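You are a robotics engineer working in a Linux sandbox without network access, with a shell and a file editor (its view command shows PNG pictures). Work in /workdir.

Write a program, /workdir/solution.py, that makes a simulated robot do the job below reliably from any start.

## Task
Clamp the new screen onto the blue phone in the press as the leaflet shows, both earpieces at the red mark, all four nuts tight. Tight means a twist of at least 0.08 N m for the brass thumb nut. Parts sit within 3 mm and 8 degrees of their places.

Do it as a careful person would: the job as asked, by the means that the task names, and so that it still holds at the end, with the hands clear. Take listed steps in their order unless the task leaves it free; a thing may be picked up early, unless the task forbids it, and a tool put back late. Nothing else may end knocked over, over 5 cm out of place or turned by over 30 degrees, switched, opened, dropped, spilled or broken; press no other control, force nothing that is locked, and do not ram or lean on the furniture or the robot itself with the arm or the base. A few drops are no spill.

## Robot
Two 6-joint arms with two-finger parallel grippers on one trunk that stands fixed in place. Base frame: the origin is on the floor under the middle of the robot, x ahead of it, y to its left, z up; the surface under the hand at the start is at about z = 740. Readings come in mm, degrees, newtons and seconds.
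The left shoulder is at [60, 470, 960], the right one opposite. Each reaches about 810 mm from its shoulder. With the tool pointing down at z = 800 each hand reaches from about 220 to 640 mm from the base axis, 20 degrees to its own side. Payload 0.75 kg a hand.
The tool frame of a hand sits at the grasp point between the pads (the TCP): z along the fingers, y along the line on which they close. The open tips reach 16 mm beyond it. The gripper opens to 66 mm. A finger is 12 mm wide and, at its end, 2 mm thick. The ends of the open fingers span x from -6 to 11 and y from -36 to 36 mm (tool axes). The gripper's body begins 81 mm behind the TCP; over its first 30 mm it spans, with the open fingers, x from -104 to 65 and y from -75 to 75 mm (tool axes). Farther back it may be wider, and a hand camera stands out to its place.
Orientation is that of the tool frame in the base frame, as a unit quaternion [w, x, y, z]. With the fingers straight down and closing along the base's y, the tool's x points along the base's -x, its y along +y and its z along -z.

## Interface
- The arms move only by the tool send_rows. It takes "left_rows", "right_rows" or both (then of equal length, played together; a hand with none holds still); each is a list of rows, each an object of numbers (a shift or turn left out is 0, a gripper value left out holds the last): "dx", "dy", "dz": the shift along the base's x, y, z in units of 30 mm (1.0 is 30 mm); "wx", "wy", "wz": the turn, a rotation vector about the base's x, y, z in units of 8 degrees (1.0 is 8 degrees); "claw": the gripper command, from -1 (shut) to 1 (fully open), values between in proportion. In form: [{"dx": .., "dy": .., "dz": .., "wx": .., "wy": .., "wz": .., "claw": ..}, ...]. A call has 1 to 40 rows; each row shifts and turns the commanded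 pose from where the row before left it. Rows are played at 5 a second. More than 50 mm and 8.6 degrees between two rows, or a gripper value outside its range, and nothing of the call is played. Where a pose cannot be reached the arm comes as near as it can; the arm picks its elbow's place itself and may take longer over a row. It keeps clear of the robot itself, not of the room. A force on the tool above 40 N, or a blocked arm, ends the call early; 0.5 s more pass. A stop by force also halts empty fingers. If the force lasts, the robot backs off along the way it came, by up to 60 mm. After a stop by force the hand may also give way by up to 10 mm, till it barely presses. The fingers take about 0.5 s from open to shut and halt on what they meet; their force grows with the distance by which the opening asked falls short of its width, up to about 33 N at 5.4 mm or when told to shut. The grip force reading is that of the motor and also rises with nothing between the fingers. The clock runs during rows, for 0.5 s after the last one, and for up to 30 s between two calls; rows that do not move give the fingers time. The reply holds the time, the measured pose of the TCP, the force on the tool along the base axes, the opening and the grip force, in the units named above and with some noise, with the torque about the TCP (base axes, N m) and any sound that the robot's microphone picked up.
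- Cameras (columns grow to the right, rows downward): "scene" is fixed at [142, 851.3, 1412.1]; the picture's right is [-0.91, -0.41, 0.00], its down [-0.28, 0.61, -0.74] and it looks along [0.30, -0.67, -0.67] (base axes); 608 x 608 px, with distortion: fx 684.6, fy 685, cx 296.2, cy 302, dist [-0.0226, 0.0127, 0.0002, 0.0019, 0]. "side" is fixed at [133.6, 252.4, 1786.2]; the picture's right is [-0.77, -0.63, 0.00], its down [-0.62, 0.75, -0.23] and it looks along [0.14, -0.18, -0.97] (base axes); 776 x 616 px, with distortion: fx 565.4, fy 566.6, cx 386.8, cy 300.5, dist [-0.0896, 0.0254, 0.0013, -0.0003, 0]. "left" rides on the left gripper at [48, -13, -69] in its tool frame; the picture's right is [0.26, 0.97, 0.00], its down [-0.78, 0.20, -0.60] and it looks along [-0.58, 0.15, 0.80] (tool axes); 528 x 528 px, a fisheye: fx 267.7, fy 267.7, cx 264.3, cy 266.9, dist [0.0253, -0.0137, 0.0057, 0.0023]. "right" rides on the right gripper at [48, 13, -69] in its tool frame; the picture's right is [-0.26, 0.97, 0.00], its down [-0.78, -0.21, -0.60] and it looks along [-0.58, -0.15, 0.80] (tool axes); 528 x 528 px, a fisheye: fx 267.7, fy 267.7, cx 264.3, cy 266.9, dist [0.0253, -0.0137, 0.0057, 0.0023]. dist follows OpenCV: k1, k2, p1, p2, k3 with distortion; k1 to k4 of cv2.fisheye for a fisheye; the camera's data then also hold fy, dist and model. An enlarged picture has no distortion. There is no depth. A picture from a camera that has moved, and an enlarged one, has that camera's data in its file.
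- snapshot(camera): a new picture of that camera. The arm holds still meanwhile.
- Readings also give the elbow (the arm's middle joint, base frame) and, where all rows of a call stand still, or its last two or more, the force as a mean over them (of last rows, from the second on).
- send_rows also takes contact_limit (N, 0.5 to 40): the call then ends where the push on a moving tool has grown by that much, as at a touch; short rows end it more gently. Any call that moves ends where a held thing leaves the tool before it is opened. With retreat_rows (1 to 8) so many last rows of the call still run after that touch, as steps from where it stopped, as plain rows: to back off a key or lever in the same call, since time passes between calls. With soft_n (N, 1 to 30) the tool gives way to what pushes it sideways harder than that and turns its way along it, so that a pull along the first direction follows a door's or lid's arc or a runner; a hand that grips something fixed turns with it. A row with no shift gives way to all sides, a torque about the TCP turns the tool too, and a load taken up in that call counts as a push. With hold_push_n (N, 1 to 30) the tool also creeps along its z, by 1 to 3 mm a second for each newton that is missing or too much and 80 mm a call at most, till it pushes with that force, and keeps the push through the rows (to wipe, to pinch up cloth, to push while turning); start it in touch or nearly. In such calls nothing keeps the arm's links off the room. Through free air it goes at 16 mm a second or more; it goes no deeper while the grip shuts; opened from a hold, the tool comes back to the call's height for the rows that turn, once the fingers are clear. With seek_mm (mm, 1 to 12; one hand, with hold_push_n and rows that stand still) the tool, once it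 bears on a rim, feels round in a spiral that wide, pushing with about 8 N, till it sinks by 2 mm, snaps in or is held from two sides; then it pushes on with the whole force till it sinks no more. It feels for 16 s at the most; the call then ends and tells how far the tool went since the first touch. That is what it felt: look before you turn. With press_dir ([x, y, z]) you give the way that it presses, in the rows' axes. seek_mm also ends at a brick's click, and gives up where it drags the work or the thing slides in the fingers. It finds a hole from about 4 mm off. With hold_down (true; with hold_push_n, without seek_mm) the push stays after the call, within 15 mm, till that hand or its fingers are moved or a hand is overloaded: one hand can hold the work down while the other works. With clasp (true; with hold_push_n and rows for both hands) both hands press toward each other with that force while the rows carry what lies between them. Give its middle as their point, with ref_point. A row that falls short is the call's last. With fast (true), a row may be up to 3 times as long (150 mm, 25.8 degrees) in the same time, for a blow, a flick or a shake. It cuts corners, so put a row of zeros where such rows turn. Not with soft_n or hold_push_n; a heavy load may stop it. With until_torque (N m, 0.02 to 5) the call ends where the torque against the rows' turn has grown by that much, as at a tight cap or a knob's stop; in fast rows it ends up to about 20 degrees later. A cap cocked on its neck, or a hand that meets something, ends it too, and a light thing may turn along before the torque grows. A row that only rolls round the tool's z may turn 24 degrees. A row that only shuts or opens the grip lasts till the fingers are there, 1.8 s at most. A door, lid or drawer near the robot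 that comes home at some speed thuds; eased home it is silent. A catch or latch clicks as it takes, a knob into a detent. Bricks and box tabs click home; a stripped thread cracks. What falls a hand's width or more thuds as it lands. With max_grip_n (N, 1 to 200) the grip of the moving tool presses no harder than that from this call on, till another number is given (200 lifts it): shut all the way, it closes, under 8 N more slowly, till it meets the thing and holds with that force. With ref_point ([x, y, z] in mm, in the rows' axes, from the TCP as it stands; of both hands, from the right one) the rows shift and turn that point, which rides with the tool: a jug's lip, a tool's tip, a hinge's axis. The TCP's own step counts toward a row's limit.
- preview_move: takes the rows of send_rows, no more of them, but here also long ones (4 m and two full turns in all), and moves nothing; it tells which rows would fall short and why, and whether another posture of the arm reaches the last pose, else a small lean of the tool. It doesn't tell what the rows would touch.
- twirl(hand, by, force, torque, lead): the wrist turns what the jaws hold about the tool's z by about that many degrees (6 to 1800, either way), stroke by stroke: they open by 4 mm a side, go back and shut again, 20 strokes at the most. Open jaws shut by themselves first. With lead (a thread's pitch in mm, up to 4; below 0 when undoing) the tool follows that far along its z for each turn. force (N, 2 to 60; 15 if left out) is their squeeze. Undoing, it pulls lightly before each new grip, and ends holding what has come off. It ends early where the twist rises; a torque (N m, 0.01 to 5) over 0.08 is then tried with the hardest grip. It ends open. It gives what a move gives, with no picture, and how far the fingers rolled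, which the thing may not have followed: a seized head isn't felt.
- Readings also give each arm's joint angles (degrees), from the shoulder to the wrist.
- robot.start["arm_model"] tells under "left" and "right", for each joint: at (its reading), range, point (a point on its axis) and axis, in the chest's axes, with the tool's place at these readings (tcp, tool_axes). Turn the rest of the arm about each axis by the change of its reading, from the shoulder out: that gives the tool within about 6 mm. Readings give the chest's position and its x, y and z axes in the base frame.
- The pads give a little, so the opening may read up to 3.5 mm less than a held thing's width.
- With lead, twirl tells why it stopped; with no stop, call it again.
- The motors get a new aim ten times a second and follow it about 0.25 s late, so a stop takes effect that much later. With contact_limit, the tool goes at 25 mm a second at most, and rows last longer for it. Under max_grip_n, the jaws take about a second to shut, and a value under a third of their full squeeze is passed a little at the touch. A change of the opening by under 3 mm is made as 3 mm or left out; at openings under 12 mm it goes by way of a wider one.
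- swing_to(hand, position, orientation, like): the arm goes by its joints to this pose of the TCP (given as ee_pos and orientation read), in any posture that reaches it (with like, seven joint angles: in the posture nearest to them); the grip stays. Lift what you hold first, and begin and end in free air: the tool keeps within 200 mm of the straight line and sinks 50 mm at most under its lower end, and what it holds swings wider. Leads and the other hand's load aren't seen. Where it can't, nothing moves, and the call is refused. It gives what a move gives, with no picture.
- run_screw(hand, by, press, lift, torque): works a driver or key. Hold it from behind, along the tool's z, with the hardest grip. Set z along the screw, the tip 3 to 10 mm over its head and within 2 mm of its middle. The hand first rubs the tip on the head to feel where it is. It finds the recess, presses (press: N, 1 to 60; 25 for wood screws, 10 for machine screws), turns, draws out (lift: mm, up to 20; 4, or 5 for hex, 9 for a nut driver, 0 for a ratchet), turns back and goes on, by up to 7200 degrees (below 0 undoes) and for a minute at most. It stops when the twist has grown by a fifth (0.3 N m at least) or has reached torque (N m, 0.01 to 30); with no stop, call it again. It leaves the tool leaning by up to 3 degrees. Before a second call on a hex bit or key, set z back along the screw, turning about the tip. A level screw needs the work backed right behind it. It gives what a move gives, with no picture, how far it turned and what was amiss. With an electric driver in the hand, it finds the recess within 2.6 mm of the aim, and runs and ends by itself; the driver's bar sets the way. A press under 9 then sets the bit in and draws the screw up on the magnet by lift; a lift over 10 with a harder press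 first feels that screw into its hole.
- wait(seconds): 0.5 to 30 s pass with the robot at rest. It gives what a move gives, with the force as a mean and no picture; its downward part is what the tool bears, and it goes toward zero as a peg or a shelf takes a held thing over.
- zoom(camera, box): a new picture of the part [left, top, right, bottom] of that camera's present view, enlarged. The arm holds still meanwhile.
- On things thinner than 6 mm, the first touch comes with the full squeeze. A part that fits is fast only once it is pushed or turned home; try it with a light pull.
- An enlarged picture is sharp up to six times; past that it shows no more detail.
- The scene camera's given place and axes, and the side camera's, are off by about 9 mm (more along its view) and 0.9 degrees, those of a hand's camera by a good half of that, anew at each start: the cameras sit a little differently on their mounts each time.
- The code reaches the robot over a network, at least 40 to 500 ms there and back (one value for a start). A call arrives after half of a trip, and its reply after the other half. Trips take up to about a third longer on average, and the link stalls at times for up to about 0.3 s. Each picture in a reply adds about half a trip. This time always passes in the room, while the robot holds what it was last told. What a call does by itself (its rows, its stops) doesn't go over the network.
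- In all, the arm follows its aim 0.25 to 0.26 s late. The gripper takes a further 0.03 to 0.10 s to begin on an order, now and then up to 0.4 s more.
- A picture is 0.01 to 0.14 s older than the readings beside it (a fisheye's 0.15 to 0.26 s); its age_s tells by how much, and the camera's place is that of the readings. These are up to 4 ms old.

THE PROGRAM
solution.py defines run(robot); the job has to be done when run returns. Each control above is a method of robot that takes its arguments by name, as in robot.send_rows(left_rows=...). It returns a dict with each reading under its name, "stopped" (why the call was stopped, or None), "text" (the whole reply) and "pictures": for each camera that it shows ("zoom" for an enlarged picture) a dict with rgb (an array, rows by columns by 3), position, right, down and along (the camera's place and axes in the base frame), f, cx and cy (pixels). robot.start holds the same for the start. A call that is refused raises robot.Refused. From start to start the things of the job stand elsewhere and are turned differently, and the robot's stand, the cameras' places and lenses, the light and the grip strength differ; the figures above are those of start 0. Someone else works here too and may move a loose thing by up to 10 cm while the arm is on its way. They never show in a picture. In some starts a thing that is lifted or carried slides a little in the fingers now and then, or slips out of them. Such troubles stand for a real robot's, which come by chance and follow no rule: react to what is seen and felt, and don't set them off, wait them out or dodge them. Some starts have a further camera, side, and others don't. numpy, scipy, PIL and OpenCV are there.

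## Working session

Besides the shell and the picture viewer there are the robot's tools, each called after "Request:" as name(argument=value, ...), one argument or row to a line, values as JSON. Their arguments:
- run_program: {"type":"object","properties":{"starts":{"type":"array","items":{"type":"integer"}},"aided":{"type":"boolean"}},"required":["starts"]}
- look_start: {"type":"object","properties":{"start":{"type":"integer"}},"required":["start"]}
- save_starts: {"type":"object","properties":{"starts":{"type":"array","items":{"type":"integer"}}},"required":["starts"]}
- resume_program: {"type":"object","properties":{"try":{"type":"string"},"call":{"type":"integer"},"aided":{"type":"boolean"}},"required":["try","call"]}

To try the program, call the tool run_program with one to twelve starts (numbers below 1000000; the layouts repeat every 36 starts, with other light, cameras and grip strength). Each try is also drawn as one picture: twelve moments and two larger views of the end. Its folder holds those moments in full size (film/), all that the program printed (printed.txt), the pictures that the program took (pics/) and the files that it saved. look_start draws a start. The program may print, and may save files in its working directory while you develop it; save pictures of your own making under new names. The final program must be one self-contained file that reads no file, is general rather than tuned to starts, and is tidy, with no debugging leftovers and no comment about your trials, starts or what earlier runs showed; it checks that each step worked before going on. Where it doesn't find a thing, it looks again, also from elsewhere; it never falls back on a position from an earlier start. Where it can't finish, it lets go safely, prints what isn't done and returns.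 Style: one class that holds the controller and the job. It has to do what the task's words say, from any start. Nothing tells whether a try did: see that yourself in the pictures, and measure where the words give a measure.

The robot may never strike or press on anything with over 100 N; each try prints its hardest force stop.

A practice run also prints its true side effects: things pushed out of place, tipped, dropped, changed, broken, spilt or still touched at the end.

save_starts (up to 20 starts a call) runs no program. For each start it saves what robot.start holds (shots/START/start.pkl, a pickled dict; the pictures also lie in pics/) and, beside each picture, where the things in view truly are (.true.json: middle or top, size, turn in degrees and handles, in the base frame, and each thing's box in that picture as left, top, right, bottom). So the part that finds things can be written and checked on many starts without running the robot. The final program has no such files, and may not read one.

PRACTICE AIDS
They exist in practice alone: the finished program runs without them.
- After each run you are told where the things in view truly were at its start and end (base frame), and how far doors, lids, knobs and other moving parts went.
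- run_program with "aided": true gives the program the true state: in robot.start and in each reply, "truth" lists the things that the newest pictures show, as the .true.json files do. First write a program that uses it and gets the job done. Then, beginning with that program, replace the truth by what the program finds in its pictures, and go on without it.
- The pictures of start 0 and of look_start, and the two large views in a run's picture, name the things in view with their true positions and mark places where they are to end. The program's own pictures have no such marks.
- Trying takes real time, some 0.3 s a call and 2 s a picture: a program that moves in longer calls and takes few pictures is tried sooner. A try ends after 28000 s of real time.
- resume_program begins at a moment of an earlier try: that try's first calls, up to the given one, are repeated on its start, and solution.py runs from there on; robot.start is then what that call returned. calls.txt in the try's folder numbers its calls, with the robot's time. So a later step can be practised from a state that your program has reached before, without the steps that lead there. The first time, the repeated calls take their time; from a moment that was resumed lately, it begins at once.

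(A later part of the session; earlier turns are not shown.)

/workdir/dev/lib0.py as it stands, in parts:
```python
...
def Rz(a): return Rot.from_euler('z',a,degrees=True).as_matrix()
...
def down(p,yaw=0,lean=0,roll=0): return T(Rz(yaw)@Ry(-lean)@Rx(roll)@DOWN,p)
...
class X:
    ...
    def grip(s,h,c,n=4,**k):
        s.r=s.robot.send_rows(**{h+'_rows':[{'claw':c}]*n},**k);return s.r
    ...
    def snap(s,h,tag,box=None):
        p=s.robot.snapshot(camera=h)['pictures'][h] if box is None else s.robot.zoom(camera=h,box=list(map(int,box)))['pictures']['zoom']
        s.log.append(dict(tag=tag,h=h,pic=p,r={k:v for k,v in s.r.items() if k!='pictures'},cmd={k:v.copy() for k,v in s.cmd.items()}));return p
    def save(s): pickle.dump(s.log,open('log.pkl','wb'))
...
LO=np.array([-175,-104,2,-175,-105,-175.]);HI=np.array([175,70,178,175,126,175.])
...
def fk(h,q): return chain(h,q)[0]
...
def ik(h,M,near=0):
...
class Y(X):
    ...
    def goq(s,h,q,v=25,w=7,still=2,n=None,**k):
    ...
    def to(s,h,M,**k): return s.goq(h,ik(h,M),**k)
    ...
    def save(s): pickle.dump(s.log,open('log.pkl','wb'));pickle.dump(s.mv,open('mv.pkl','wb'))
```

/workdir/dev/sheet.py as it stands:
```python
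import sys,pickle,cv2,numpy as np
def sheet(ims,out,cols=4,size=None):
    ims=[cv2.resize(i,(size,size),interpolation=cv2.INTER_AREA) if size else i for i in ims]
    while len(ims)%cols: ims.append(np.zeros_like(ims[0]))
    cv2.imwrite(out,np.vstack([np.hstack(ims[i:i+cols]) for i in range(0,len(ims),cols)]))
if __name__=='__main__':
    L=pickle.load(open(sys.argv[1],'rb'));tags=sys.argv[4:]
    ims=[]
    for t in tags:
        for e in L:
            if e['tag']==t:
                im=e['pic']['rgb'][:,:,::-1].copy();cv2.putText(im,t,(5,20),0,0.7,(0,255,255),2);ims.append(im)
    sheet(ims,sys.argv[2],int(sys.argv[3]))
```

```bash
cd /workdir; cat > dev/core.py <<'E'
from types import SimpleNamespace as Record
import cv2
import numpy as np
from scipy.spatial import ConvexHull
from scipy.spatial.transform import Rotation

# ---------------------------------------------------------------- rigid motions
def turn(x=0.0, y=0.0, z=0.0):
    """Pose that turns about the origin by a rotation vector in degrees."""
    pose = np.eye(4)
    pose[:3, :3] = cv2.Rodrigues(np.radians([x, y, z]))[0]
    return pose

def shift(x=0.0, y=0.0, z=0.0):
    pose = np.eye(4)
    pose[:3, 3] = x, y, z
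    return pose

def inv(pose):
    back = np.eye(4)
    back[:3, :3] = pose[:3, :3].T
    back[:3, 3] = -pose[:3, :3].T @ pose[:3, 3]
    return back

def carry(pose, points):
    return np.asarray(points, float) @ pose[:3, :3].T + pose[:3, 3]

def twist(pose):
    return np.r_[pose[:3, 3], Rotation.from_matrix(pose[:3, :3]).as_rotvec(degrees=True)]

def untwist(v):
    return shift(*v[:3]) @ turn(*v[3:])

def unit(v):
    return v / np.maximum(np.linalg.norm(v, axis=-1, keepdims=True), 1e-9)

# ---------------------------------------------------------------- shapes
BRIGHT = np.array([1, 1, 1]) / 3
WARM = np.array([1.0, 0, -1])
RED = np.array([1.0, -1, 0])

def rect(hx, hy, r=0.0, at=(0, 0), n=4):
    if not r:
        return np.array([(hx, hy), (-hx, hy), (-hx, -hy), (hx, -hy)], float) + at
    a = np.radians(np.linspace(0, 90, n + 1))
    return np.vstack([c + r * np.c_[np.cos(a + k * np.pi / 2), np.sin(a + k * np.pi / 2)]
                      for k, c in enumerate(rect(hx - r, hy - r))]) + at

def disc(r, at=(0, 0), n=20):
    a = np.arange(n) * 2 * np.pi / n
    return r * np.c_[np.cos(a), np.sin(a)] + at

def layers(*rings):
    return np.vstack([np.c_[ring, np.full(len(ring), z)] for ring, z in rings])

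def solid(points, tint=None, weight=1.0, opaque=True, floor=-1e9, step=2.0):
    hull = ConvexHull(points)
    edges = [(*np.delete(tri, k), f, g) for f, tri in enumerate(hull.simplices)
             for k, g in enumerate(hull.neighbors[f]) if f < g]
    return Record(points=np.asarray(points, float), faces=hull.equations, edges=np.array(edges),
                  planes=np.unique(hull.equations.round(6), axis=0), middle=np.mean(points, 0),
                  tint=tint, weight=weight, opaque=opaque, floor=floor, step=step)

def mark(ring, z, tint, weight=1.0, step=2.0):
    return solid(layers((ring, z), (ring, z + 0.02)), tint, weight, False, step=step)

def silhouette(body, eye):
    front = body.faces[:, :3] @ eye + body.faces[:, 3] > 0
    edges = body.edges[front[body.edges[:, 2]] != front[body.edges[:, 3]]]
    a, b = body.points[edges[:, 0]], body.points[edges[:, 1]]
    length = np.linalg.norm(b - a, axis=1)
    ends = np.cumsum(length)
    if not len(ends):
        return np.zeros((0, 3)), np.zeros((0, 3)), np.zeros((0, 3))
    s = np.arange(body.step / 2, ends[-1], body.step)
    k = np.searchsorted(ends, s)
    along = unit(b - a)[k]
    points = b[k] - along * (ends[k] - s)[:, None]
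    out = unit(np.cross(along, points - eye))
    out *= np.sign(((points - body.middle) * out).sum(1))[:, None]
    keep = points[:, 2] > body.floor
    return points[keep], along[keep], out[keep]

def pierced(body, eye, points, reach=1.0):
    """Which sight lines from eye to points meet the body."""
    start = body.planes[:, :3] @ eye + body.planes[:, 3]
    rate = (points - eye) @ body.planes[:, :3].T
    t = -start / np.where(np.abs(rate) < 1e-9, 1e-9, rate)
    enter = np.where(rate < 0, t, 0).max(1)
    leave = np.where(rate >= 0, t, reach).min(1)
    return enter < np.minimum(leave, reach)

# ---------------------------------------------------------------- pictures
def project(pic, points):
    x, y, z = np.moveaxis(points, -1, 0)
    k = pic.get('dist')
    if pic.get('model') == 'fisheye':
        r = np.hypot(x, y)
        t = np.arctan2(r, z)
        gain = t * np.polyval(np.r_[k[::-1], 1], t * t) / np.maximum(r, 1e-9)
        x, y = x * gain, y * gain
    else:
        z = np.maximum(z, 1e-3)
        x, y = x / z, y / z
        if k is not None:
            r2 = np.minimum(x * x + y * y, 2.0)
            gain = np.polyval([k[4], k[1], k[0], 1], r2)
            x, y = (x * gain + 2 * k[2] * x * y + k[3] * (r2 + 2 * x * x),
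                    y * gain + k[2] * (r2 + 2 * y * y) + 2 * k[3] * x * y)
    return np.stack([pic['cx'] + pic['f'] * x, pic['cy'] + pic.get('fy', pic['f']) * y], -1)

def in_picture(pic, px, margin=4):
    rows, cols = pic['rgb'].shape[:2]
    ok = ((px > margin) & (px < [cols - 1 - margin, rows - 1 - margin])).all(-1)
    if pic.get('model') == 'fisheye':
        ok &= np.hypot(px[..., 0] - pic['cx'], px[..., 1] - pic['cy']) < 1.1 * pic['f'] - margin
    return ok

def sample(image, px):
    px = np.clip(px, -9, 9999).astype(np.float32)
    return cv2.remap(image, px[..., 0], px[..., 1], cv2.INTER_LINEAR, borderMode=cv2.BORDER_REPLICATE)

def given_pose(pic):
    pose = shift(*pic['position'])
    pose[:3, :3] = Rotation.from_matrix(np.array([pic['right'], pic['down'], pic['along']]).T).as_matrix()
    return pose

def prepare(pic, white):
    pic['image'] = cv2.GaussianBlur(pic['rgb'].astype(np.float32), (0, 0), 0.7) / np.float32(white)
    return pic

def outline(shape, pose, others=(), clear=1.0):
    """Visible outline samples of a shape at pose in the camera frame."""
    eye = inv(pose)[:3, 3]
    parts = [(k, body, *silhouette(body, eye)) for k, body in enumerate(shape) if body.tint is not None]
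    owner = np.concatenate([np.full(len(p[2]), p[0]) for p in parts])
    points, along, out = (np.vstack([p[i] for p in parts]) for i in (2, 3, 4))
    hidden = np.zeros(len(points), bool)
    for k, body in enumerate(shape):
        if body.opaque:
            same = np.array([b.tint is body.tint for b in shape])[owner]
            hit = pierced(body, eye, points + 0.05 * out, 0.998)
            if same.any() and body.tint is not None:
                hit |= same & (pierced(body, eye, points + clear * out, 9.0) | pierced(body, eye, points + 0.05 * out, 9.0))
            hidden |= hit & (owner != k)
    for other, where in others:
        to_other = inv(where) @ pose
        for body in other:
            if body.opaque:
                for side in (-1.5, 1.5):
                    hidden |= pierced(body, carry(to_other, eye), carry(to_other, points + side * out))
    keep = ~hidden
    owner = owner[keep]
    tints = np.array([np.zeros(3) if b.tint is None else b.tint for b in shape])
    return Record(points=points[keep], along=along[keep], out=out[keep], owner=owner, tint=tints[owner],
                  weight=np.array([b.weight for b in shape])[owner])

def find_edges(pic, rim, pose, span):
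    """Nearest fitting edge for each outline sample, within span mm."""
    def pixels(points):
        return project(pic, carry(pose, points))
    px = pixels(rim.points)
    slope = np.stack([pixels(rim.points + 0.01 * e) - px for e in np.eye(3)], -1) / 0.01
    tangent = unit(np.einsum('nij,nj->ni', slope, rim.along))
    normal = tangent[:, ::-1] * [1, -1]
    lever = np.einsum('ni,nij->nj', normal, slope)
    scale = (lever * rim.out).sum(1)
    normal, lever, scale = normal * np.sign(scale)[:, None], lever * np.sign(scale)[:, None], np.abs(scale)
    reach = np.clip(span * scale, 2.0, 45.0)
    s = np.arange(-np.ceil(reach.max()) - 2, np.ceil(reach.max()) + 2.1, 0.5)
    line = px[:, None] + normal[:, None] * s[:, None]
    profile = sum(np.einsum('nsc,nc->ns', sample(pic['image'], line + d * tangent[:, None]), rim.tint)
                  for d in (-1, 0, 1)) / 3
    fall = np.zeros_like(profile)
    fall[:, 2:-2] = profile[:, :-4] - profile[:, 4:]
    peak = (fall >= np.roll(fall, 1, 1)) & (fall > np.roll(fall, -1, 1)) & in_picture(pic, line)
    merit = fall * peak * np.maximum(0, 1 - 0.7 * (s / reach[:, None]) ** 2) * (np.abs(s) <= reach[:, None])
    k = np.clip(merit.argmax(1), 3, len(s) - 4)
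    n = np.arange(len(k))
    a, b, c = fall[n, k - 1], fall[n, k], fall[n, k + 1]
    miss = s[k] + 0.25 * np.clip((a - c) / np.minimum(a - 2 * b + c, -1e-6), -1, 1)
    seen = in_picture(pic, px)
    strength = np.clip((merit[n, k] - 0.02) / 0.08, 0, 1) * seen
    rows = np.c_[lever, np.radians(np.cross(rim.points, lever))]
    return Record(miss=miss, rows=rows, scale=scale, strength=strength, seen=seen, px=px, normal=normal)

def fit(pics, shape, guess, spread, others=(), spans=(4, 3, 2, 1.2, 0.8, 0.6)):
    """Pose of a shape in the camera frame; spread is the prior's deviation along the shape's axes."""
    prior = np.diag(1 / np.square(spread, dtype=float)) if np.ndim(spread) == 1 else spread
    pose = guess
    for span in spans:
        rim = outline(shape, pose, others)
        if len(rim.points) < 4:
            return None
        found = [find_edges(pic, rim, pose, span) for pic in pics]
        miss, rows, scale, strength, seen = (np.concatenate([getattr(f, k) for f in found])
                                             for k in ('miss', 'rows', 'scale', 'strength', 'seen'))
        noise = np.hypot(0.5, 0.25 * scale)
        base = strength * np.tile(rim.weight, len(pics)) / noise ** 2
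        away = twist(inv(guess) @ pose)
        step = np.zeros(6)
        for width in (1.0, 0.7, 0.5, 0.35, 0.35):
            w = base / (1 + ((miss - rows @ step) / np.maximum(width * span * scale, 0.5)) ** 2) ** 2
            info = (rows.T * w) @ rows + prior
            step = np.linalg.solve(info, (rows.T * w) @ miss - prior @ away)
        pose = pose @ untwist(step)
    rest = miss - rows @ step
    agree = strength * (np.abs(rest) < np.maximum(0.9, 0.5 * scale))
    return Record(pose=pose, info=info, hits=agree.sum(), share=agree.sum() / max(seen.sum(), 1),
                  rim=rim, found=found, rest=rest, w=w, rows=rows, scale=scale)
E
cat > dev/viz.py <<'E'
from core import *
def draw(pic,shape,pose,others=(),k=2,res=None,idx=0,im=None):
    if im is None: im=cv2.resize(pic['rgb'][:,:,::-1],None,fx=k,fy=k,interpolation=cv2.INTER_CUBIC)
    rim=outline(shape,pose,others)
    if not len(rim.points): return im
    f=find_edges(pic,rim,pose,0.6)
    for p,m,s,n,sc in zip(f.px,f.miss,f.strength,f.normal,f.scale):
        q=(p+0.5)*k-0.5
        if not(0<=q[0]<im.shape[1] and 0<=q[1]<im.shape[0]):continue
        cv2.circle(im,(int(q[0]*16),int(q[1]*16)),18,(0,255,0) if s>0.3 and abs(m)<max(0.9,0.5*sc) else (255,0,255),-1,cv2.LINE_AA,4)
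    return im
def sheet(ims,out,cols=4,size=None):
    ims=[cv2.resize(i,(size,size),interpolation=cv2.INTER_AREA) if size else i for i in ims]
    while len(ims)%cols: ims.append(np.zeros_like(ims[0]))
    cv2.imwrite(out,np.vstack([np.hstack(ims[i:i+cols]) for i in range(0,len(ims),cols)]))
def label(im,t):
    cv2.putText(im,t,(5,22),0,0.7,(0,255,255),2);return im
def whiteof(pic):
    a=pic['rgb'][20:200,100:430].reshape(-1,3).astype(float);m=a.mean(1);c=np.ptp(a,axis=1)/(m+1)
    ok=(m>np.percentile(m,60)*0.8)&(c<0.22)&(m<235)
    return np.median(a[ok],0)
E
cat > /tmp/p.py <<'E'
import sys; sys.path.insert(0,'/workdir/dev')
from viz import *
import pickle
np.set_printoptions(precision=2,suppress=True,linewidth=220)
S=[(-1,-1),(-1,1),(1,-1),(1,1)]
PEG=BRIGHT*1.0;POST=BRIGHT*1.0
def press(g):
    px,py,pz,sx,sy,sz,r0,r1,rw,hw,th,pr=g
    sh=[solid(layers((rect(87,hw-1,5),0),(rect(88,hw,6),-1),(rect(88,hw,6),-th)),-BRIGHT,floor=-2,step=4),mark(rect((r1-r0)/2,rw,2,((r0+r1)/2,0)),0.2,RED,step=2)]
    for a,b in S:
        sh.append(solid(layers((rect(3,3,0,(a*px,b*py)),pz),(rect(4,4,0,(a*px,b*py)),pz-1)),PEG*1,0.5))
        sh.append(solid(layers((disc(pr-1,(a*sx,b*sy)),sz),(disc(pr,(a*sx,b*sy)),sz-1),(disc(pr,(a*sx,b*sy)),0)),POST*1,0.5,floor=32))
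    return sh
g=np.array([70.6,37.7,13.6,30.2,44.3,51,72.5,85,12.2,68,12,3])
if __name__=='__main__':
    L=pickle.load(open('runs/005_start10/log.pkl','rb'));W=shift(419,52,752)@turn(z=2);ims=[]
    sh=press(g)
    for e in L[:12]:
        pic=prepare(e['pic'],whiteof(e['pic']));G=inv(given_pose(pic))@W
        r=fit([pic],sh,G,[15,15,15,5,5,5],spans=(15,12,9,6,4,3,2,1.2,0.8,0.6))
        print(e['tag'],twist(inv(G)@r.pose),r.hits,r.share)
        ims.append(draw(pic,sh,r.pose,k=1))
    sheet(ims,'/tmp/a.png')
E
python3 /tmp/p.py
```

```text
left0 [-11.11  -5.11  -1.85   0.16   2.63  -3.19] 157.0 0.521594684385382
left1 [-12.28   4.83  -1.27   0.34   2.46  -3.11] 182.02593896382797 0.604737338750259
left2 [-7.68 -3.86  6.77 -1.83  1.47 -3.76] 240.24778580510366 0.7086955333483884
left3 [ 0.09  4.87  4.55 -0.81  1.1  -3.78] 183.65665979409175 0.6162975160875562
left4 [-7.32 -5.24  4.29 -1.66  2.   -4.02] 254.88257547566252 0.745270688525329
left5 [-2.06 -0.09  3.15 -0.38  1.61 -3.83] 226.7922581863693 0.6851729854573091
left6 [-10.59   0.95   3.26  -0.85   1.61  -3.37] 206.32852232745952 0.6787122444982221
left7 [-3.12  6.24  2.92  0.38  2.64 -3.3 ] 196.93009906097885 0.5792061737087613
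left8 [-4.   -2.06  3.08 -1.03  1.47 -3.69] 244.950186906279 0.724704694988991
left9 [-2.42 -7.27 -1.49 -0.3   1.92 -3.94] 206.4695939897663 0.7820817954157815
left10 [  1.7  -10.64   1.14  -1.03   0.88  -3.81] 151.12571325449323 0.5105598420759907
left11 [ 1.47 -2.45  0.58 -0.05  1.85 -3.75] 165.29582665736476 0.5546839820716938
```

View /tmp/a.png

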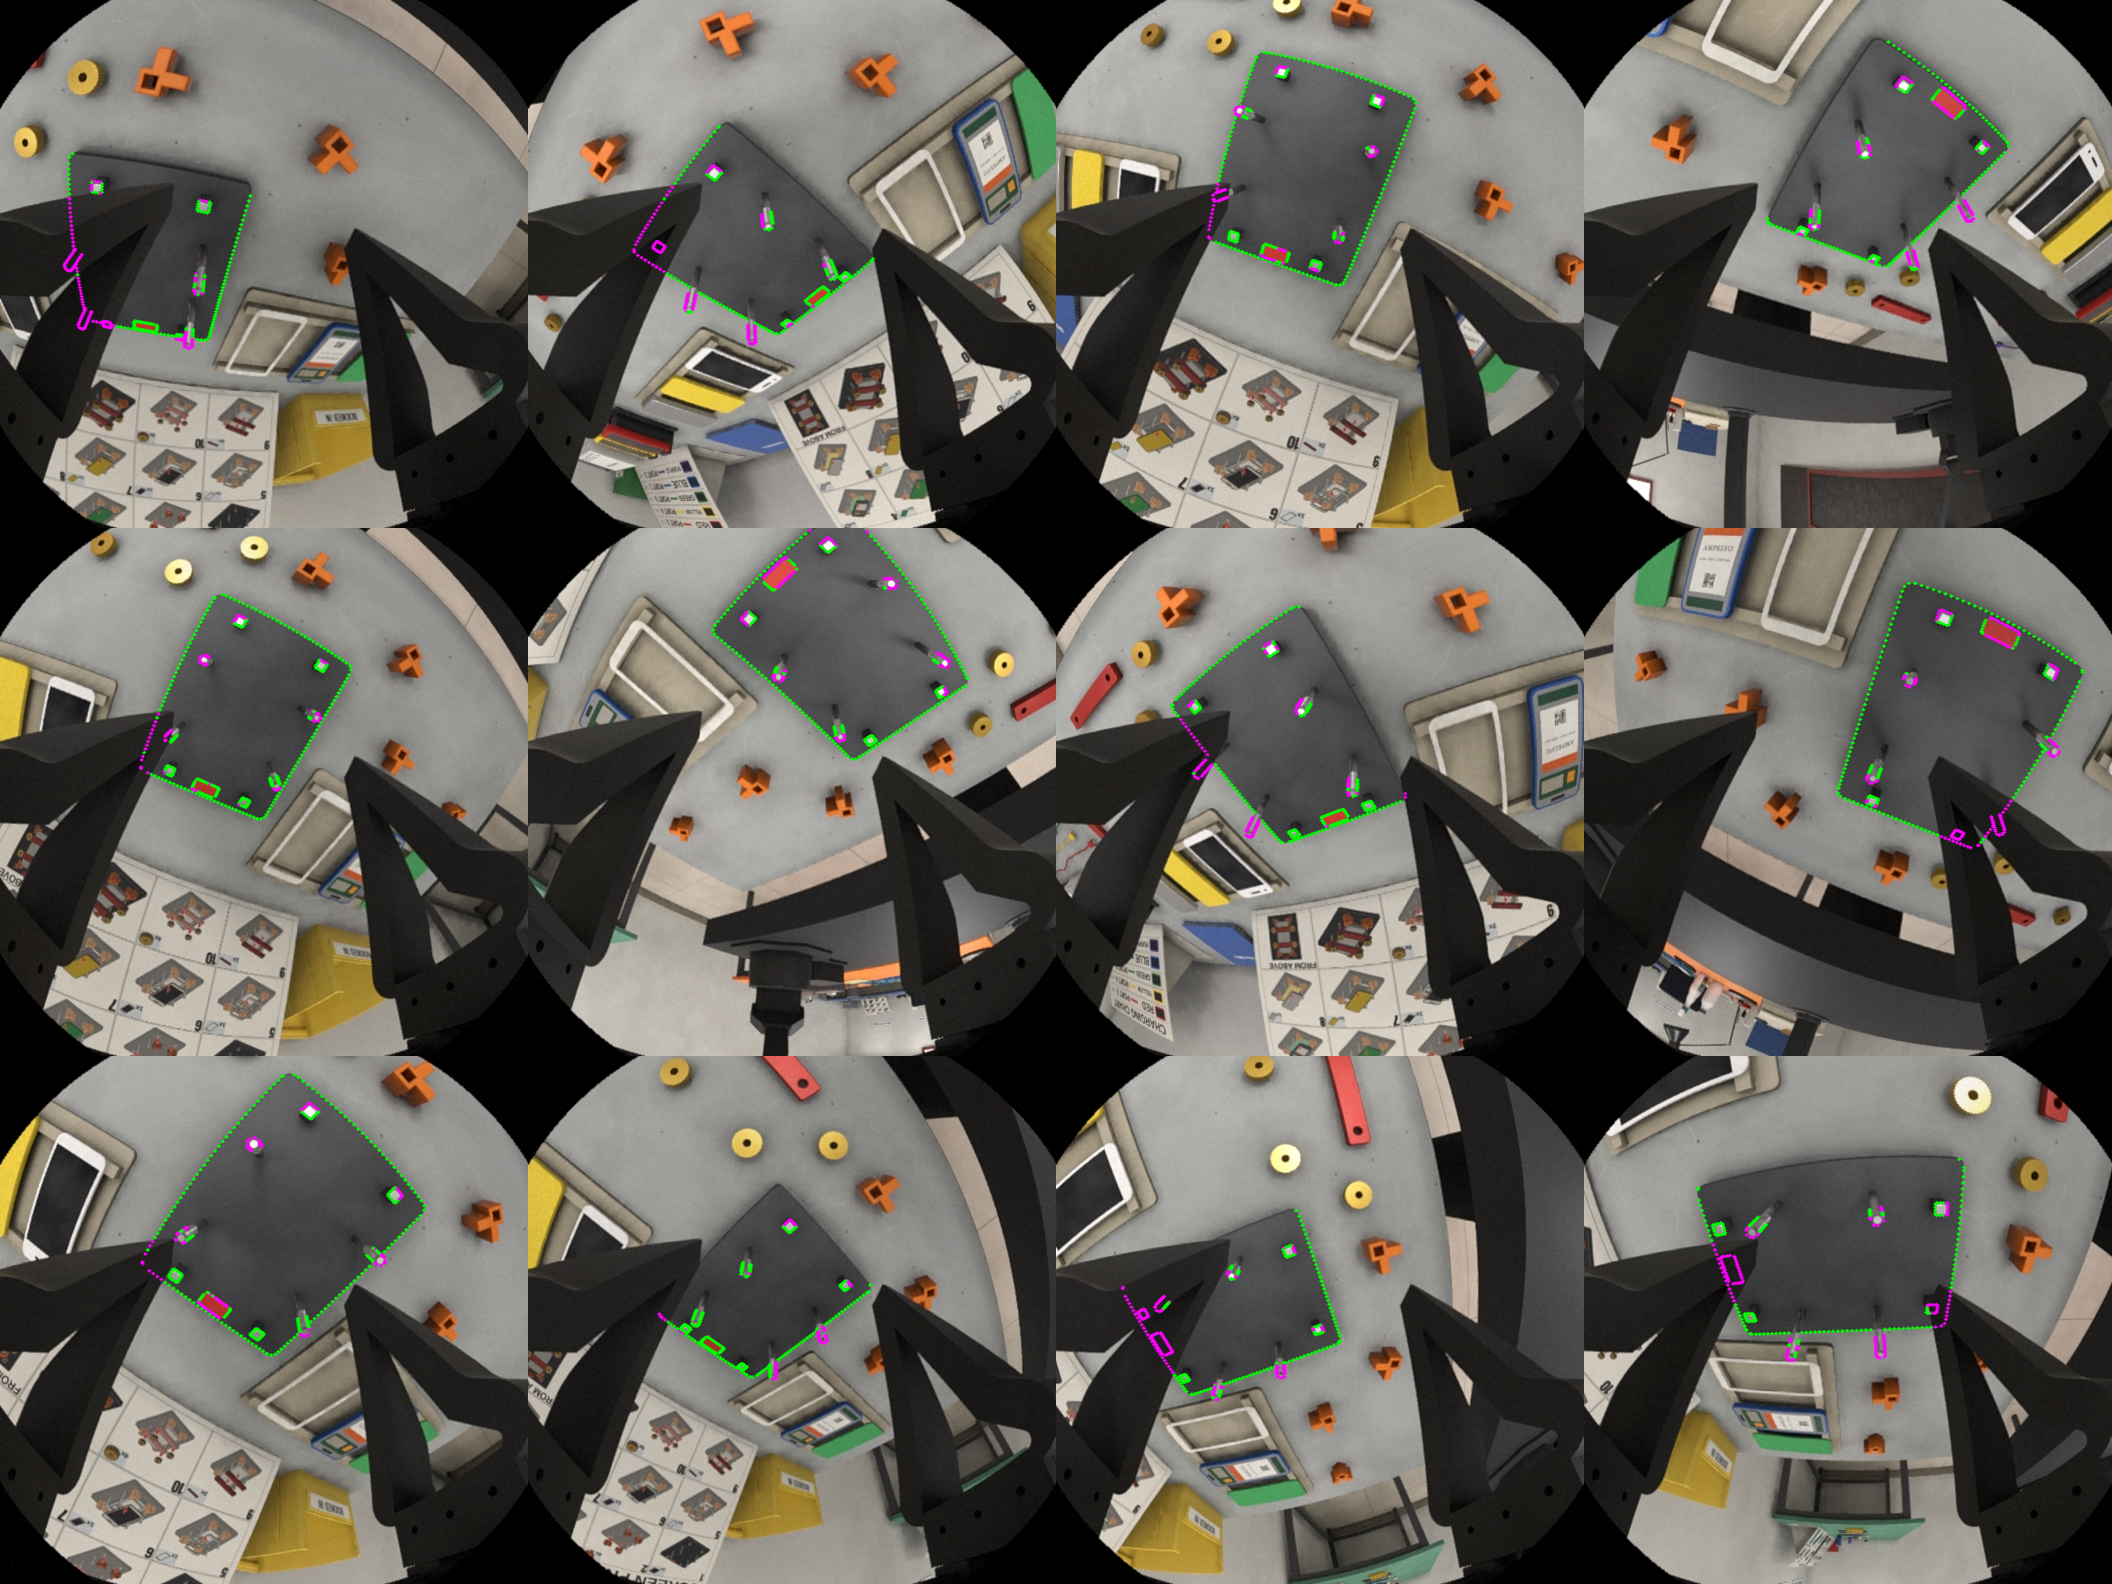

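```bash
cd /workdir; cat > solution.py <<'E'
import sys; sys.path.insert(0,'/workdir/dev')
from lib0 import *
def boxfor(p,P,r):
    c=np.array([[a,b,z] for a in(-1,1) for b in(-1,1) for z in (-.5,.5)])*r+P
    u=project(p,c);lo,hi=u.min(0),u.max(0);m=(lo+hi)/2;half=min(max((hi-lo).max()/2,20),200);m=np.clip(m,half,527-half)
    return [m[0]-half,m[1]-half,m[0]+half,m[1]+half]
def run(robot):
    x=Y(robot)
    tr=robot.start['truth'];tr=tr['things'] if isinstance(tr,dict) else tr
    pickle.dump(tr,open('truth.pkl','wb'))
    x.to('right',down([300,-400,1000]))
    def views(h,name,t,r,vs,extra=()):
        P=np.array(t['centre'])
        for i,(yaw,d,z,lean) in enumerate(vs):
            p=P+Rz(yaw)@[-d,0,0];p[2]=z;q=ik(h,down(p,yaw,lean))
            if q is None or (q<LO+3).any() or (q>HI-2).any() or q[2]<28: continue
            M=fk(h,x.q[h]);M[2,3]=max(M[2,3],880);x.to(h,M,still=0);M=fk(h,q);M[2,3]=max(M[2,3],880);x.to(h,M,still=0)
            x.goq(h,q,still=3);pic=x.snap(h,f'{name}_{i}');x.log[-1]['thing']=t
            x.snap(h,f'{name}_{i}z',boxfor(pic,P,r));x.log[-1]['thing']=t
            for k,o in enumerate(extra):
                Q=P+Rz(t['yaw']+90)@o;u=project(pic,Q)[0]
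                if np.hypot(*(u-264))<230: x.snap(h,f'{name}_{i}z{k}',boxfor(pic,Q,32));x.log[-1]['thing']=t
    get=lambda n:[t for t in tr if n in t['name']]
    h='left'
    views(h,'press',get('screen press')[0],90,[(0,50,850,0),(80,20,860,0),(-80,20,860,0),(140,-10,860,0),(-20,100,830,10)],[(a*55,b*42,0) for a in(-1,1) for b in(-1,1)])
    for k,t in enumerate(get('stop')[:2]): views(h,f'stop{k}',t,30,[(0,0,800,0),(90,20,795,0),(-90,-30,810,0),(130,50,795,0)])
    for n in ('green','blue','bezel'): views(h,n,get(n)[0],62,[(0,0,810,0),(0,-20,850,0),(90,10,800,0),(-80,40,800,0)])
    x.to(h,down([300,400,1000]))
    for c in (1,0.5,0,-0.5,-1):
        x.grip(h,c,6);x.snap(h,'lf%.1f'%c);x.snap(h,'lfz%.1f'%c,[150,120,380,350])
    h='right'
    for k,t in enumerate(get('nut')[:2]): views(h,f'nut{k}',t,24,[(0,0,790,0),(90,20,795,0),(-90,-30,810,0),(-130,60,790,0)])
    for k,t in enumerate(get('bar')): views(h,f'bar{k}',t,55,[(0,0,790,0),(90,20,795,0),(-90,0,810,0)])
    for n in ('new','yellow','plate'): views(h,n,get(n)[0],62,[(0,0,810,10),(0,-20,850,15),(70,20,800,0),(-80,40,800,0)])
    x.to(h,down([300,-400,1000]))
    for c in (1,0.5,0,-0.5,-1):
        x.grip(h,c,6);x.snap(h,'rf%.1f'%c);x.snap(h,'rfz%.1f'%c,[150,120,380,350])
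    x.save()
E
```

```text
(no output)
```

Request:
run_program(
  starts=[10],
  aided=true,
)

```text
start 10: the program ran to its end; ended at 411 s after 294 calls; force stops 0; side effects: none; picture: runs/006_start10/film.png
truly, at the start (base frame, mm): screen press middle [419.0, 52.0, 772.0], turned -88.0 degrees; orange corner stop middle [289.0, 162.0, 752.0], turned 157.0 degrees; orange corner stop middle [376.0, 216.0, 752.0], turned -177.0 degrees; orange corner stop middle [270.0, 41.0, 752.0], turned -91.0 degrees; orange corner stop middle [383.0, 357.0, 752.0], turned -140.0 degrees; green rubber pad middle [511.0, 357.0, 754.0], turned -92.0 degrees; open blue phone middle [508.0, 271.0, 757.0], turned -92.0 degrees; white screen bezel middle [504.0, 185.0, 754.0], turned -92.0 degrees; new phone screen middle [520.0, -105.0, 754.0], turned -87.0 degrees; yellow rubber pad middle [525.0, -191.0, 756.0], turned -87.0 degrees; pressure plate middle [530.0, -277.0, 758.0], turned -87.0 degrees; red clamp bar middle [263.0, -114.0, 745.0], turned -93.0 degrees; red clamp bar middle [364.0, -326.0, 745.0], turned 11.0 degrees; brass thumb nut middle [280.0, -16.0, 747.0], turned -24.0 degrees; brass thumb nut middle [330.0, -60.0, 747.0], turned -145.0 degrees; brass thumb nut middle [328.0, -147.0, 747.0], turned 61.0 degrees
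truly, at the end (base frame, mm): screen press middle [419.0, 52.0, 772.0], turned -88.0 degrees; orange corner stop middle [289.0, 162.0, 752.0], turned 157.0 degrees; orange corner stop middle [376.0, 216.0, 752.0], turned -177.0 degrees; orange corner stop middle [270.0, 41.0, 752.0], turned -91.0 degrees; orange corner stop middle [383.0, 357.0, 752.0], turned -140.0 degrees; green rubber pad middle [511.0, 357.0, 754.0], turned -92.0 degrees; open blue phone middle [508.0, 271.0, 757.0], turned -92.0 degrees; white screen bezel middle [504.0, 185.0, 754.0], turned -92.0 degrees; new phone screen middle [520.0, -105.0, 754.0], turned -87.0 degrees; yellow rubber pad middle [525.0, -191.0, 756.0], turned -87.0 degrees; pressure plate middle [530.0, -277.0, 758.0], turned -87.0 degrees; red clamp bar middle [263.0, -114.0, 745.0], turned -93.0 degrees; red clamp bar middle [364.0, -326.0, 745.0], turned 11.0 degrees; brass thumb nut middle [280.0, -16.0, 747.0], turned -24.0 degrees; brass thumb nut middle [330.0, -60.0, 747.0], turned -145.0 degrees; brass thumb nut middle [328.0, -147.0, 747.0], turned 61.0 degrees
```

```bash
cd /workdir; python3 -c "
import pickle;print([e['tag'] for e in pickle.load(open('runs/006_start10/log.pkl','rb'))])"; python3 dev/sheet.py runs/006_start10/log.pkl /tmp/a.png 4 stop0_0z stop0_1z stop0_2z stop1_3z nut0_0z nut0_1z nut0_2z nut1_3z bar0_0z press_0z0 press_1z1 press_4z1 lfz1.0 lfz0.0 lf0.5 lf-0.5
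```

```text
['press_0', 'press_0z', 'press_0z0', 'press_0z1', 'press_0z2', 'press_0z3', 'press_1', 'press_1z', 'press_1z0', 'press_1z1', 'press_1z2', 'press_1z3', 'press_2', 'press_2z', 'press_2z0', 'press_2z1', 'press_2z2', 'press_2z3', 'press_3', 'press_3z', 'press_3z0', 'press_3z1', 'press_3z2', 'press_3z3', 'press_4', 'press_4z', 'press_4z0', 'press_4z1', 'press_4z2', 'press_4z3', 'stop0_0', 'stop0_0z', 'stop0_1', 'stop0_1z', 'stop0_2', 'stop0_2z', 'stop1_0', 'stop1_0z', 'stop1_1', 'stop1_1z', 'stop1_2', 'stop1_2z', 'stop1_3', 'stop1_3z', 'green_0', 'green_0z', 'green_1', 'green_1z', 'green_2', 'green_2z', 'green_3', 'green_3z', 'blue_0', 'blue_0z', 'blue_1', 'blue_1z', 'blue_2', 'blue_2z', 'blue_3', 'blue_3z', 'bezel_0', 'bezel_0z', 'bezel_1', 'bezel_1z', 'bezel_2', 'bezel_2z', 'bezel_3', 'bezel_3z', 'lf1.0', 'lfz1.0', 'lf0.5', 'lfz0.5', 'lf0.0', 'lfz0.0', 'lf-0.5', 'lfz-0.5', 'lf-1.0', 'lfz-1.0', 'nut0_0', 'nut0_0z', 'nut0_1', 'nut0_1z', 'nut0_2', 'nut0_2z', 'nut0_3', 'nut0_3z', 'nut1_0', 'nut1_0z', 'nut1_1', 'nut1_1z', 'nut1_2', 'nut1_2z', 'bar0_0', 'bar0_0z', 'bar0_1', 'bar0_1z', 'bar0_2', 'bar0_2z', 'bar1_0', 'bar1_0z', 'bar1_1', 'bar1_1z', 'bar1_2', 'bar1_2z', 'new_0', 'new_0z', 'new_1', 'new_1z', 'new_2', 'new_2z', 'yellow_0', 'yellow_0z', 'yellow_1', 'yellow_1z', 'yellow_2', 'yellow_2z', 'yellow_3', 'yellow_3z', 'plate_0', 'plate_0z', 'plate_1', 'plate_1z', 'plate_2', 'plate_2z', 'plate_3', 'plate_3z', 'rf1.0', 'rfz1.0', 'rf0.5', 'rfz0.5', 'rf0.0', 'rfz0.0', 'rf-0.5', 'rfz-0.5', 'rf-1.0', 'rfz-1.0']
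```

View /tmp/a.png

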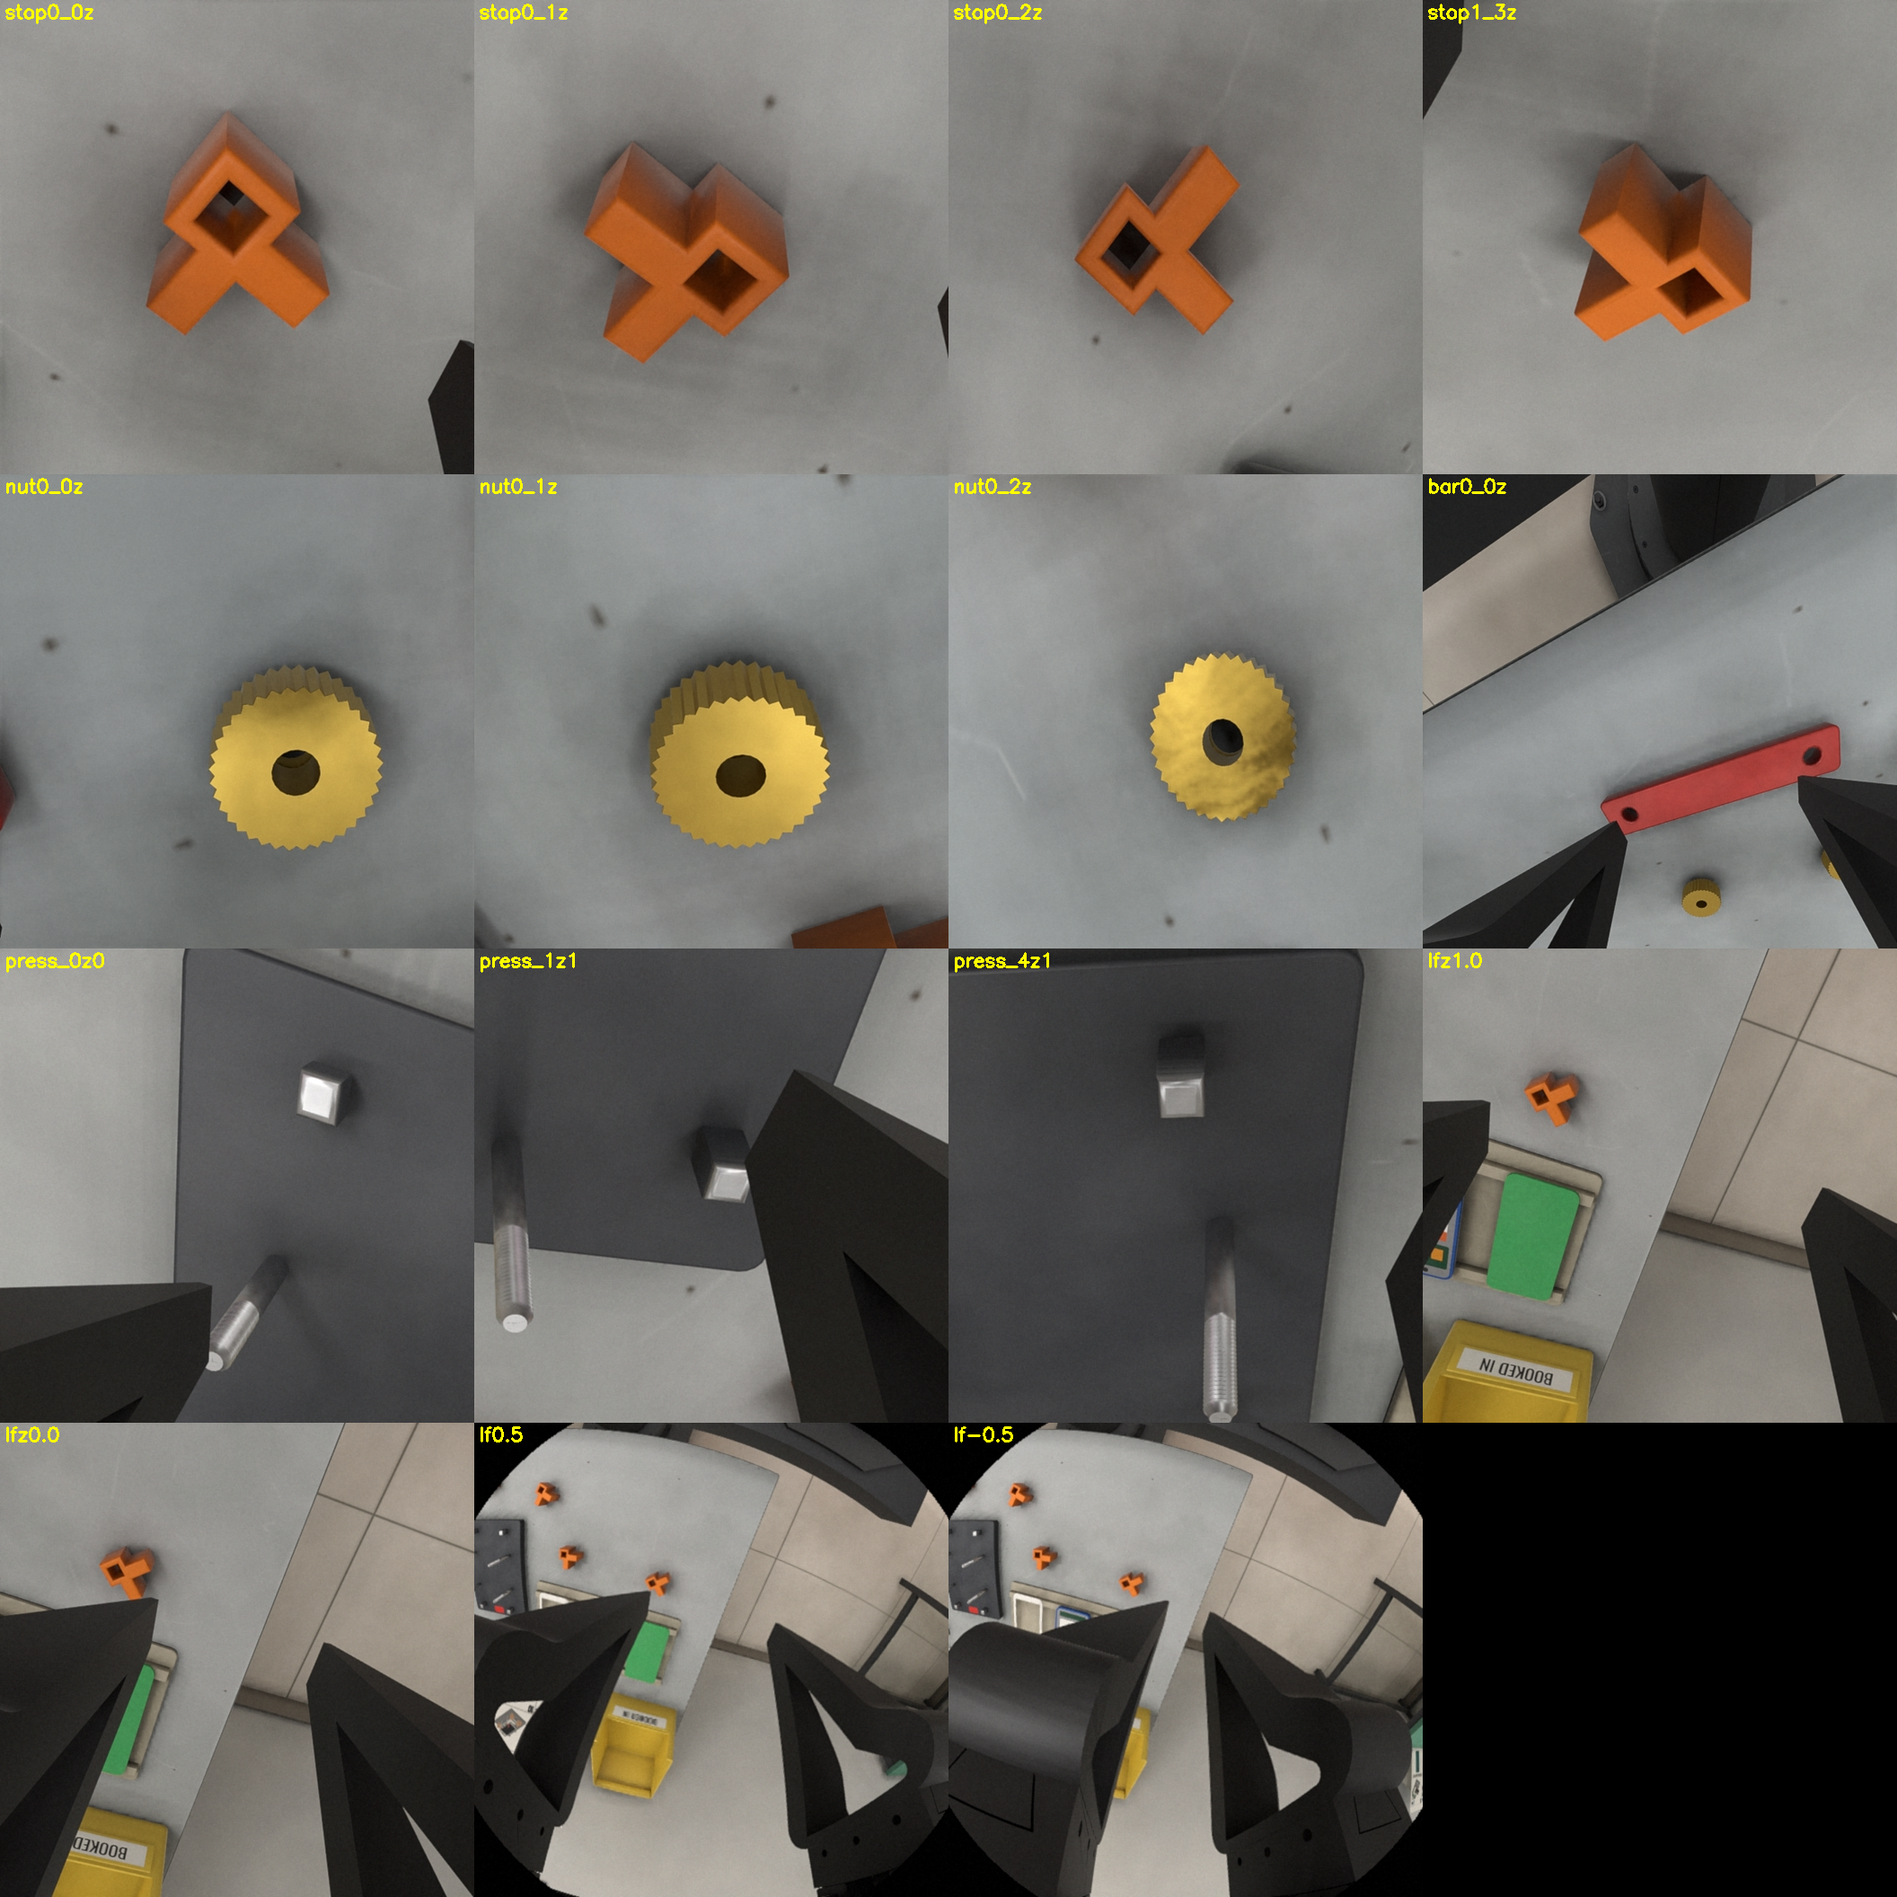

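```bash
cd /workdir; cat > dev/geo.py <<'E'
from viz import *
import pickle
from scipy.spatial import cKDTree
np.set_printoptions(precision=2,suppress=True,linewidth=220)
def refine(make,g,views,free,spread=(5,5,5,3,3,3),iters=3,others=lambda v:(),prior=None):
    """views: dict(pics=[...],pose=..)"""
    g=np.array(g,float)
    for it in range(iters):
        sh=make(g);H=np.zeros((len(free),)*2);b=np.zeros(len(free));shs=[];tot=[]
        for k in free:
            g2=g.copy();g2[k]+=0.05;shs.append(make(g2))
        for v in views:
            r=fit(v['pics'],sh,v['pose'],v.get('spread',spread),others(v),spans=(1.5,1,0.8,0.6))
            if r is None: continue
            v['pose']=r.pose;v['r']=r;eye=inv(r.pose)[:3,3];D=np.zeros((len(r.rim.points),len(free)))
            for j,s2 in enumerate(shs):
                for o in np.unique(r.rim.owner):
                    body=s2[o];st,fl=body.step,body.floor;body.step=0.25;body.floor=-1e9;P,A,O=silhouette(body,eye);body.step=st;body.floor=fl;m=r.rim.owner==o
                    d=np.linalg.norm(r.rim.points[m][:,None]-P[None],axis=2)+2*(1-r.rim.out[m]@O.T);i=d.argmin(1)
                    D[m,j]=np.clip(((P[i]-r.rim.points[m])*r.rim.out[m]).sum(1)/0.05,-2,2)
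            D=np.tile(D,(len(v['pics']),1))*r.scale[:,None];A=r.rows;w=r.w
            C=(D.T*w)@A;Hi=np.linalg.inv(r.info);H+=(D.T*w)@D-C@Hi@C.T;b+=(D.T*w)@r.rest-C@Hi@((A.T*w)@r.rest)*1
            tot.append(np.sqrt((w*(r.rest/r.scale)**2).sum()/w.sum()))
        d=np.linalg.solve(H+np.eye(len(free))*1,b);g[free]+=d
        print(g,'rms %.3f'%np.mean(tot))
    print('sd',np.sqrt(np.diag(np.linalg.inv(H+np.eye(len(free))))))
    return g
def load(run,pre):
    L=pickle.load(open(f'/workdir/runs/{run}/log.pkl','rb'));V={}
    for e in L:
        if e['tag'].startswith(pre):
            key=e['tag'].split('z')[0] if not e['tag'].startswith('bezel') else e['tag'][:7]
            if key not in V: V[key]=dict(pics=[],white=whiteof(e['pic']),e=e,tag=key)
            V[key]['pics'].append(prepare(e['pic'],V[key]['white']))
    return list(V.values())
E
cat > /tmp/p2.py <<'E'
import sys; sys.path.insert(0,'/workdir/dev');sys.path.insert(0,'/tmp')
from geo import *
S=[(-1,-1),(-1,1),(1,-1),(1,1)]
def press(g):
    px,py,pz,sx,sy,sz,r0,r1,rw,hw,pw,pr,cr,ch=g
    sh=[solid(layers((rect(87,hw-1,cr-1),0),(rect(88,hw,cr),-1),(rect(88,hw,cr),-12)),-BRIGHT,floor=-2,step=3),mark(rect((r1-r0)/2,rw,2,((r0+r1)/2,0)),0.2,RED,step=2)]
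    for a,b in S:
        sh.append(solid(layers((rect(pw-1,pw-1,0,(a*px,b*py)),pz),(rect(pw,pw,0,(a*px,b*py)),pz-1)),BRIGHT*1,0.5,step=1))
        sh.append(solid(layers((disc(pr-ch,(a*sx,b*sy)),sz),(disc(pr,(a*sx,b*sy)),sz-ch),(disc(pr,(a*sx,b*sy)),0)),BRIGHT*1,0.5,floor=32,step=1))
    return sh
g=np.array([70.6,37.7,13.6,30.2,44.3,51,72.5,85,12.2,68,4,3,6,1])
V=load('006_start10','press');W=shift(419,52,752)@turn(z=2)
for v in V:
    G=inv(given_pose(v['pics'][0]))@W;v['pose']=fit(v['pics'][:1],press(g),G,[15,15,15,5,5,5],spans=(15,12,9,6,4,3,2,1.2,0.8,0.6)).pose
    v['fish']=v['pics'][0];v['pics']=v['pics'][1:]
g=refine(press,g,V,list(range(14)),iters=4)
for v in V:
    r=fit([v['fish']],press(g),v['pose'],[5,5,5,3,3,3]);print(twist(inv(v['pose'])@r.pose),twist(r.pose@inv(v['pose'])))
sheet([draw(p,press(g),v['pose'],k=1) for v in V[:3] for p in v['pics'][1:5]],'/tmp/a.png')
E
python3 /tmp/p2.py
```

```text
[70.3  37.57 13.73 30.06 44.07 50.9  72.03 84.15 12.06 67.94  3.8   2.99  5.64  1.23] rms 0.310
[70.15 37.53 13.89 29.99 43.96 51.17 71.88 83.93 12.01 67.91  3.74  3.    5.36  1.63] rms 0.296
[70.09 37.51 14.   29.96 43.92 51.28 71.84 83.89 12.   67.92  3.71  3.    5.15  1.83] rms 0.289
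[70.07 37.51 14.06 29.94 43.9  51.34 71.82 83.88 11.99 67.91  3.69  2.99  5.07  2.  ] rms 0.289
sd [0.06 0.04 0.1  0.04 0.04 0.53 0.04 0.05 0.04 0.02 0.02 0.02 0.15 0.53]
[-0.29 -0.31 -0.44  0.02  0.17 -0.02] [-0.39 -0.01  0.19  0.16  0.05  0.06]
[ 0.25 -0.25 -0.33 -0.04  0.12  0.08] [-0.7  -0.35  0.11  0.02  0.15  0.01]
[-0.5   0.48 -0.21  0.02  0.23 -0.07] [ 0.45 -0.28 -0.1   0.12 -0.2  -0.06]
[ 0.03  0.3  -0.37 -0.17 -0.25 -0.06] [-0.41  0.7   0.77  0.3   0.01  0.08]
[-0.54 -0.2  -0.57  0.01  0.24 -0.09] [ 0.04  0.15  0.04  0.25 -0.07  0.04]
```

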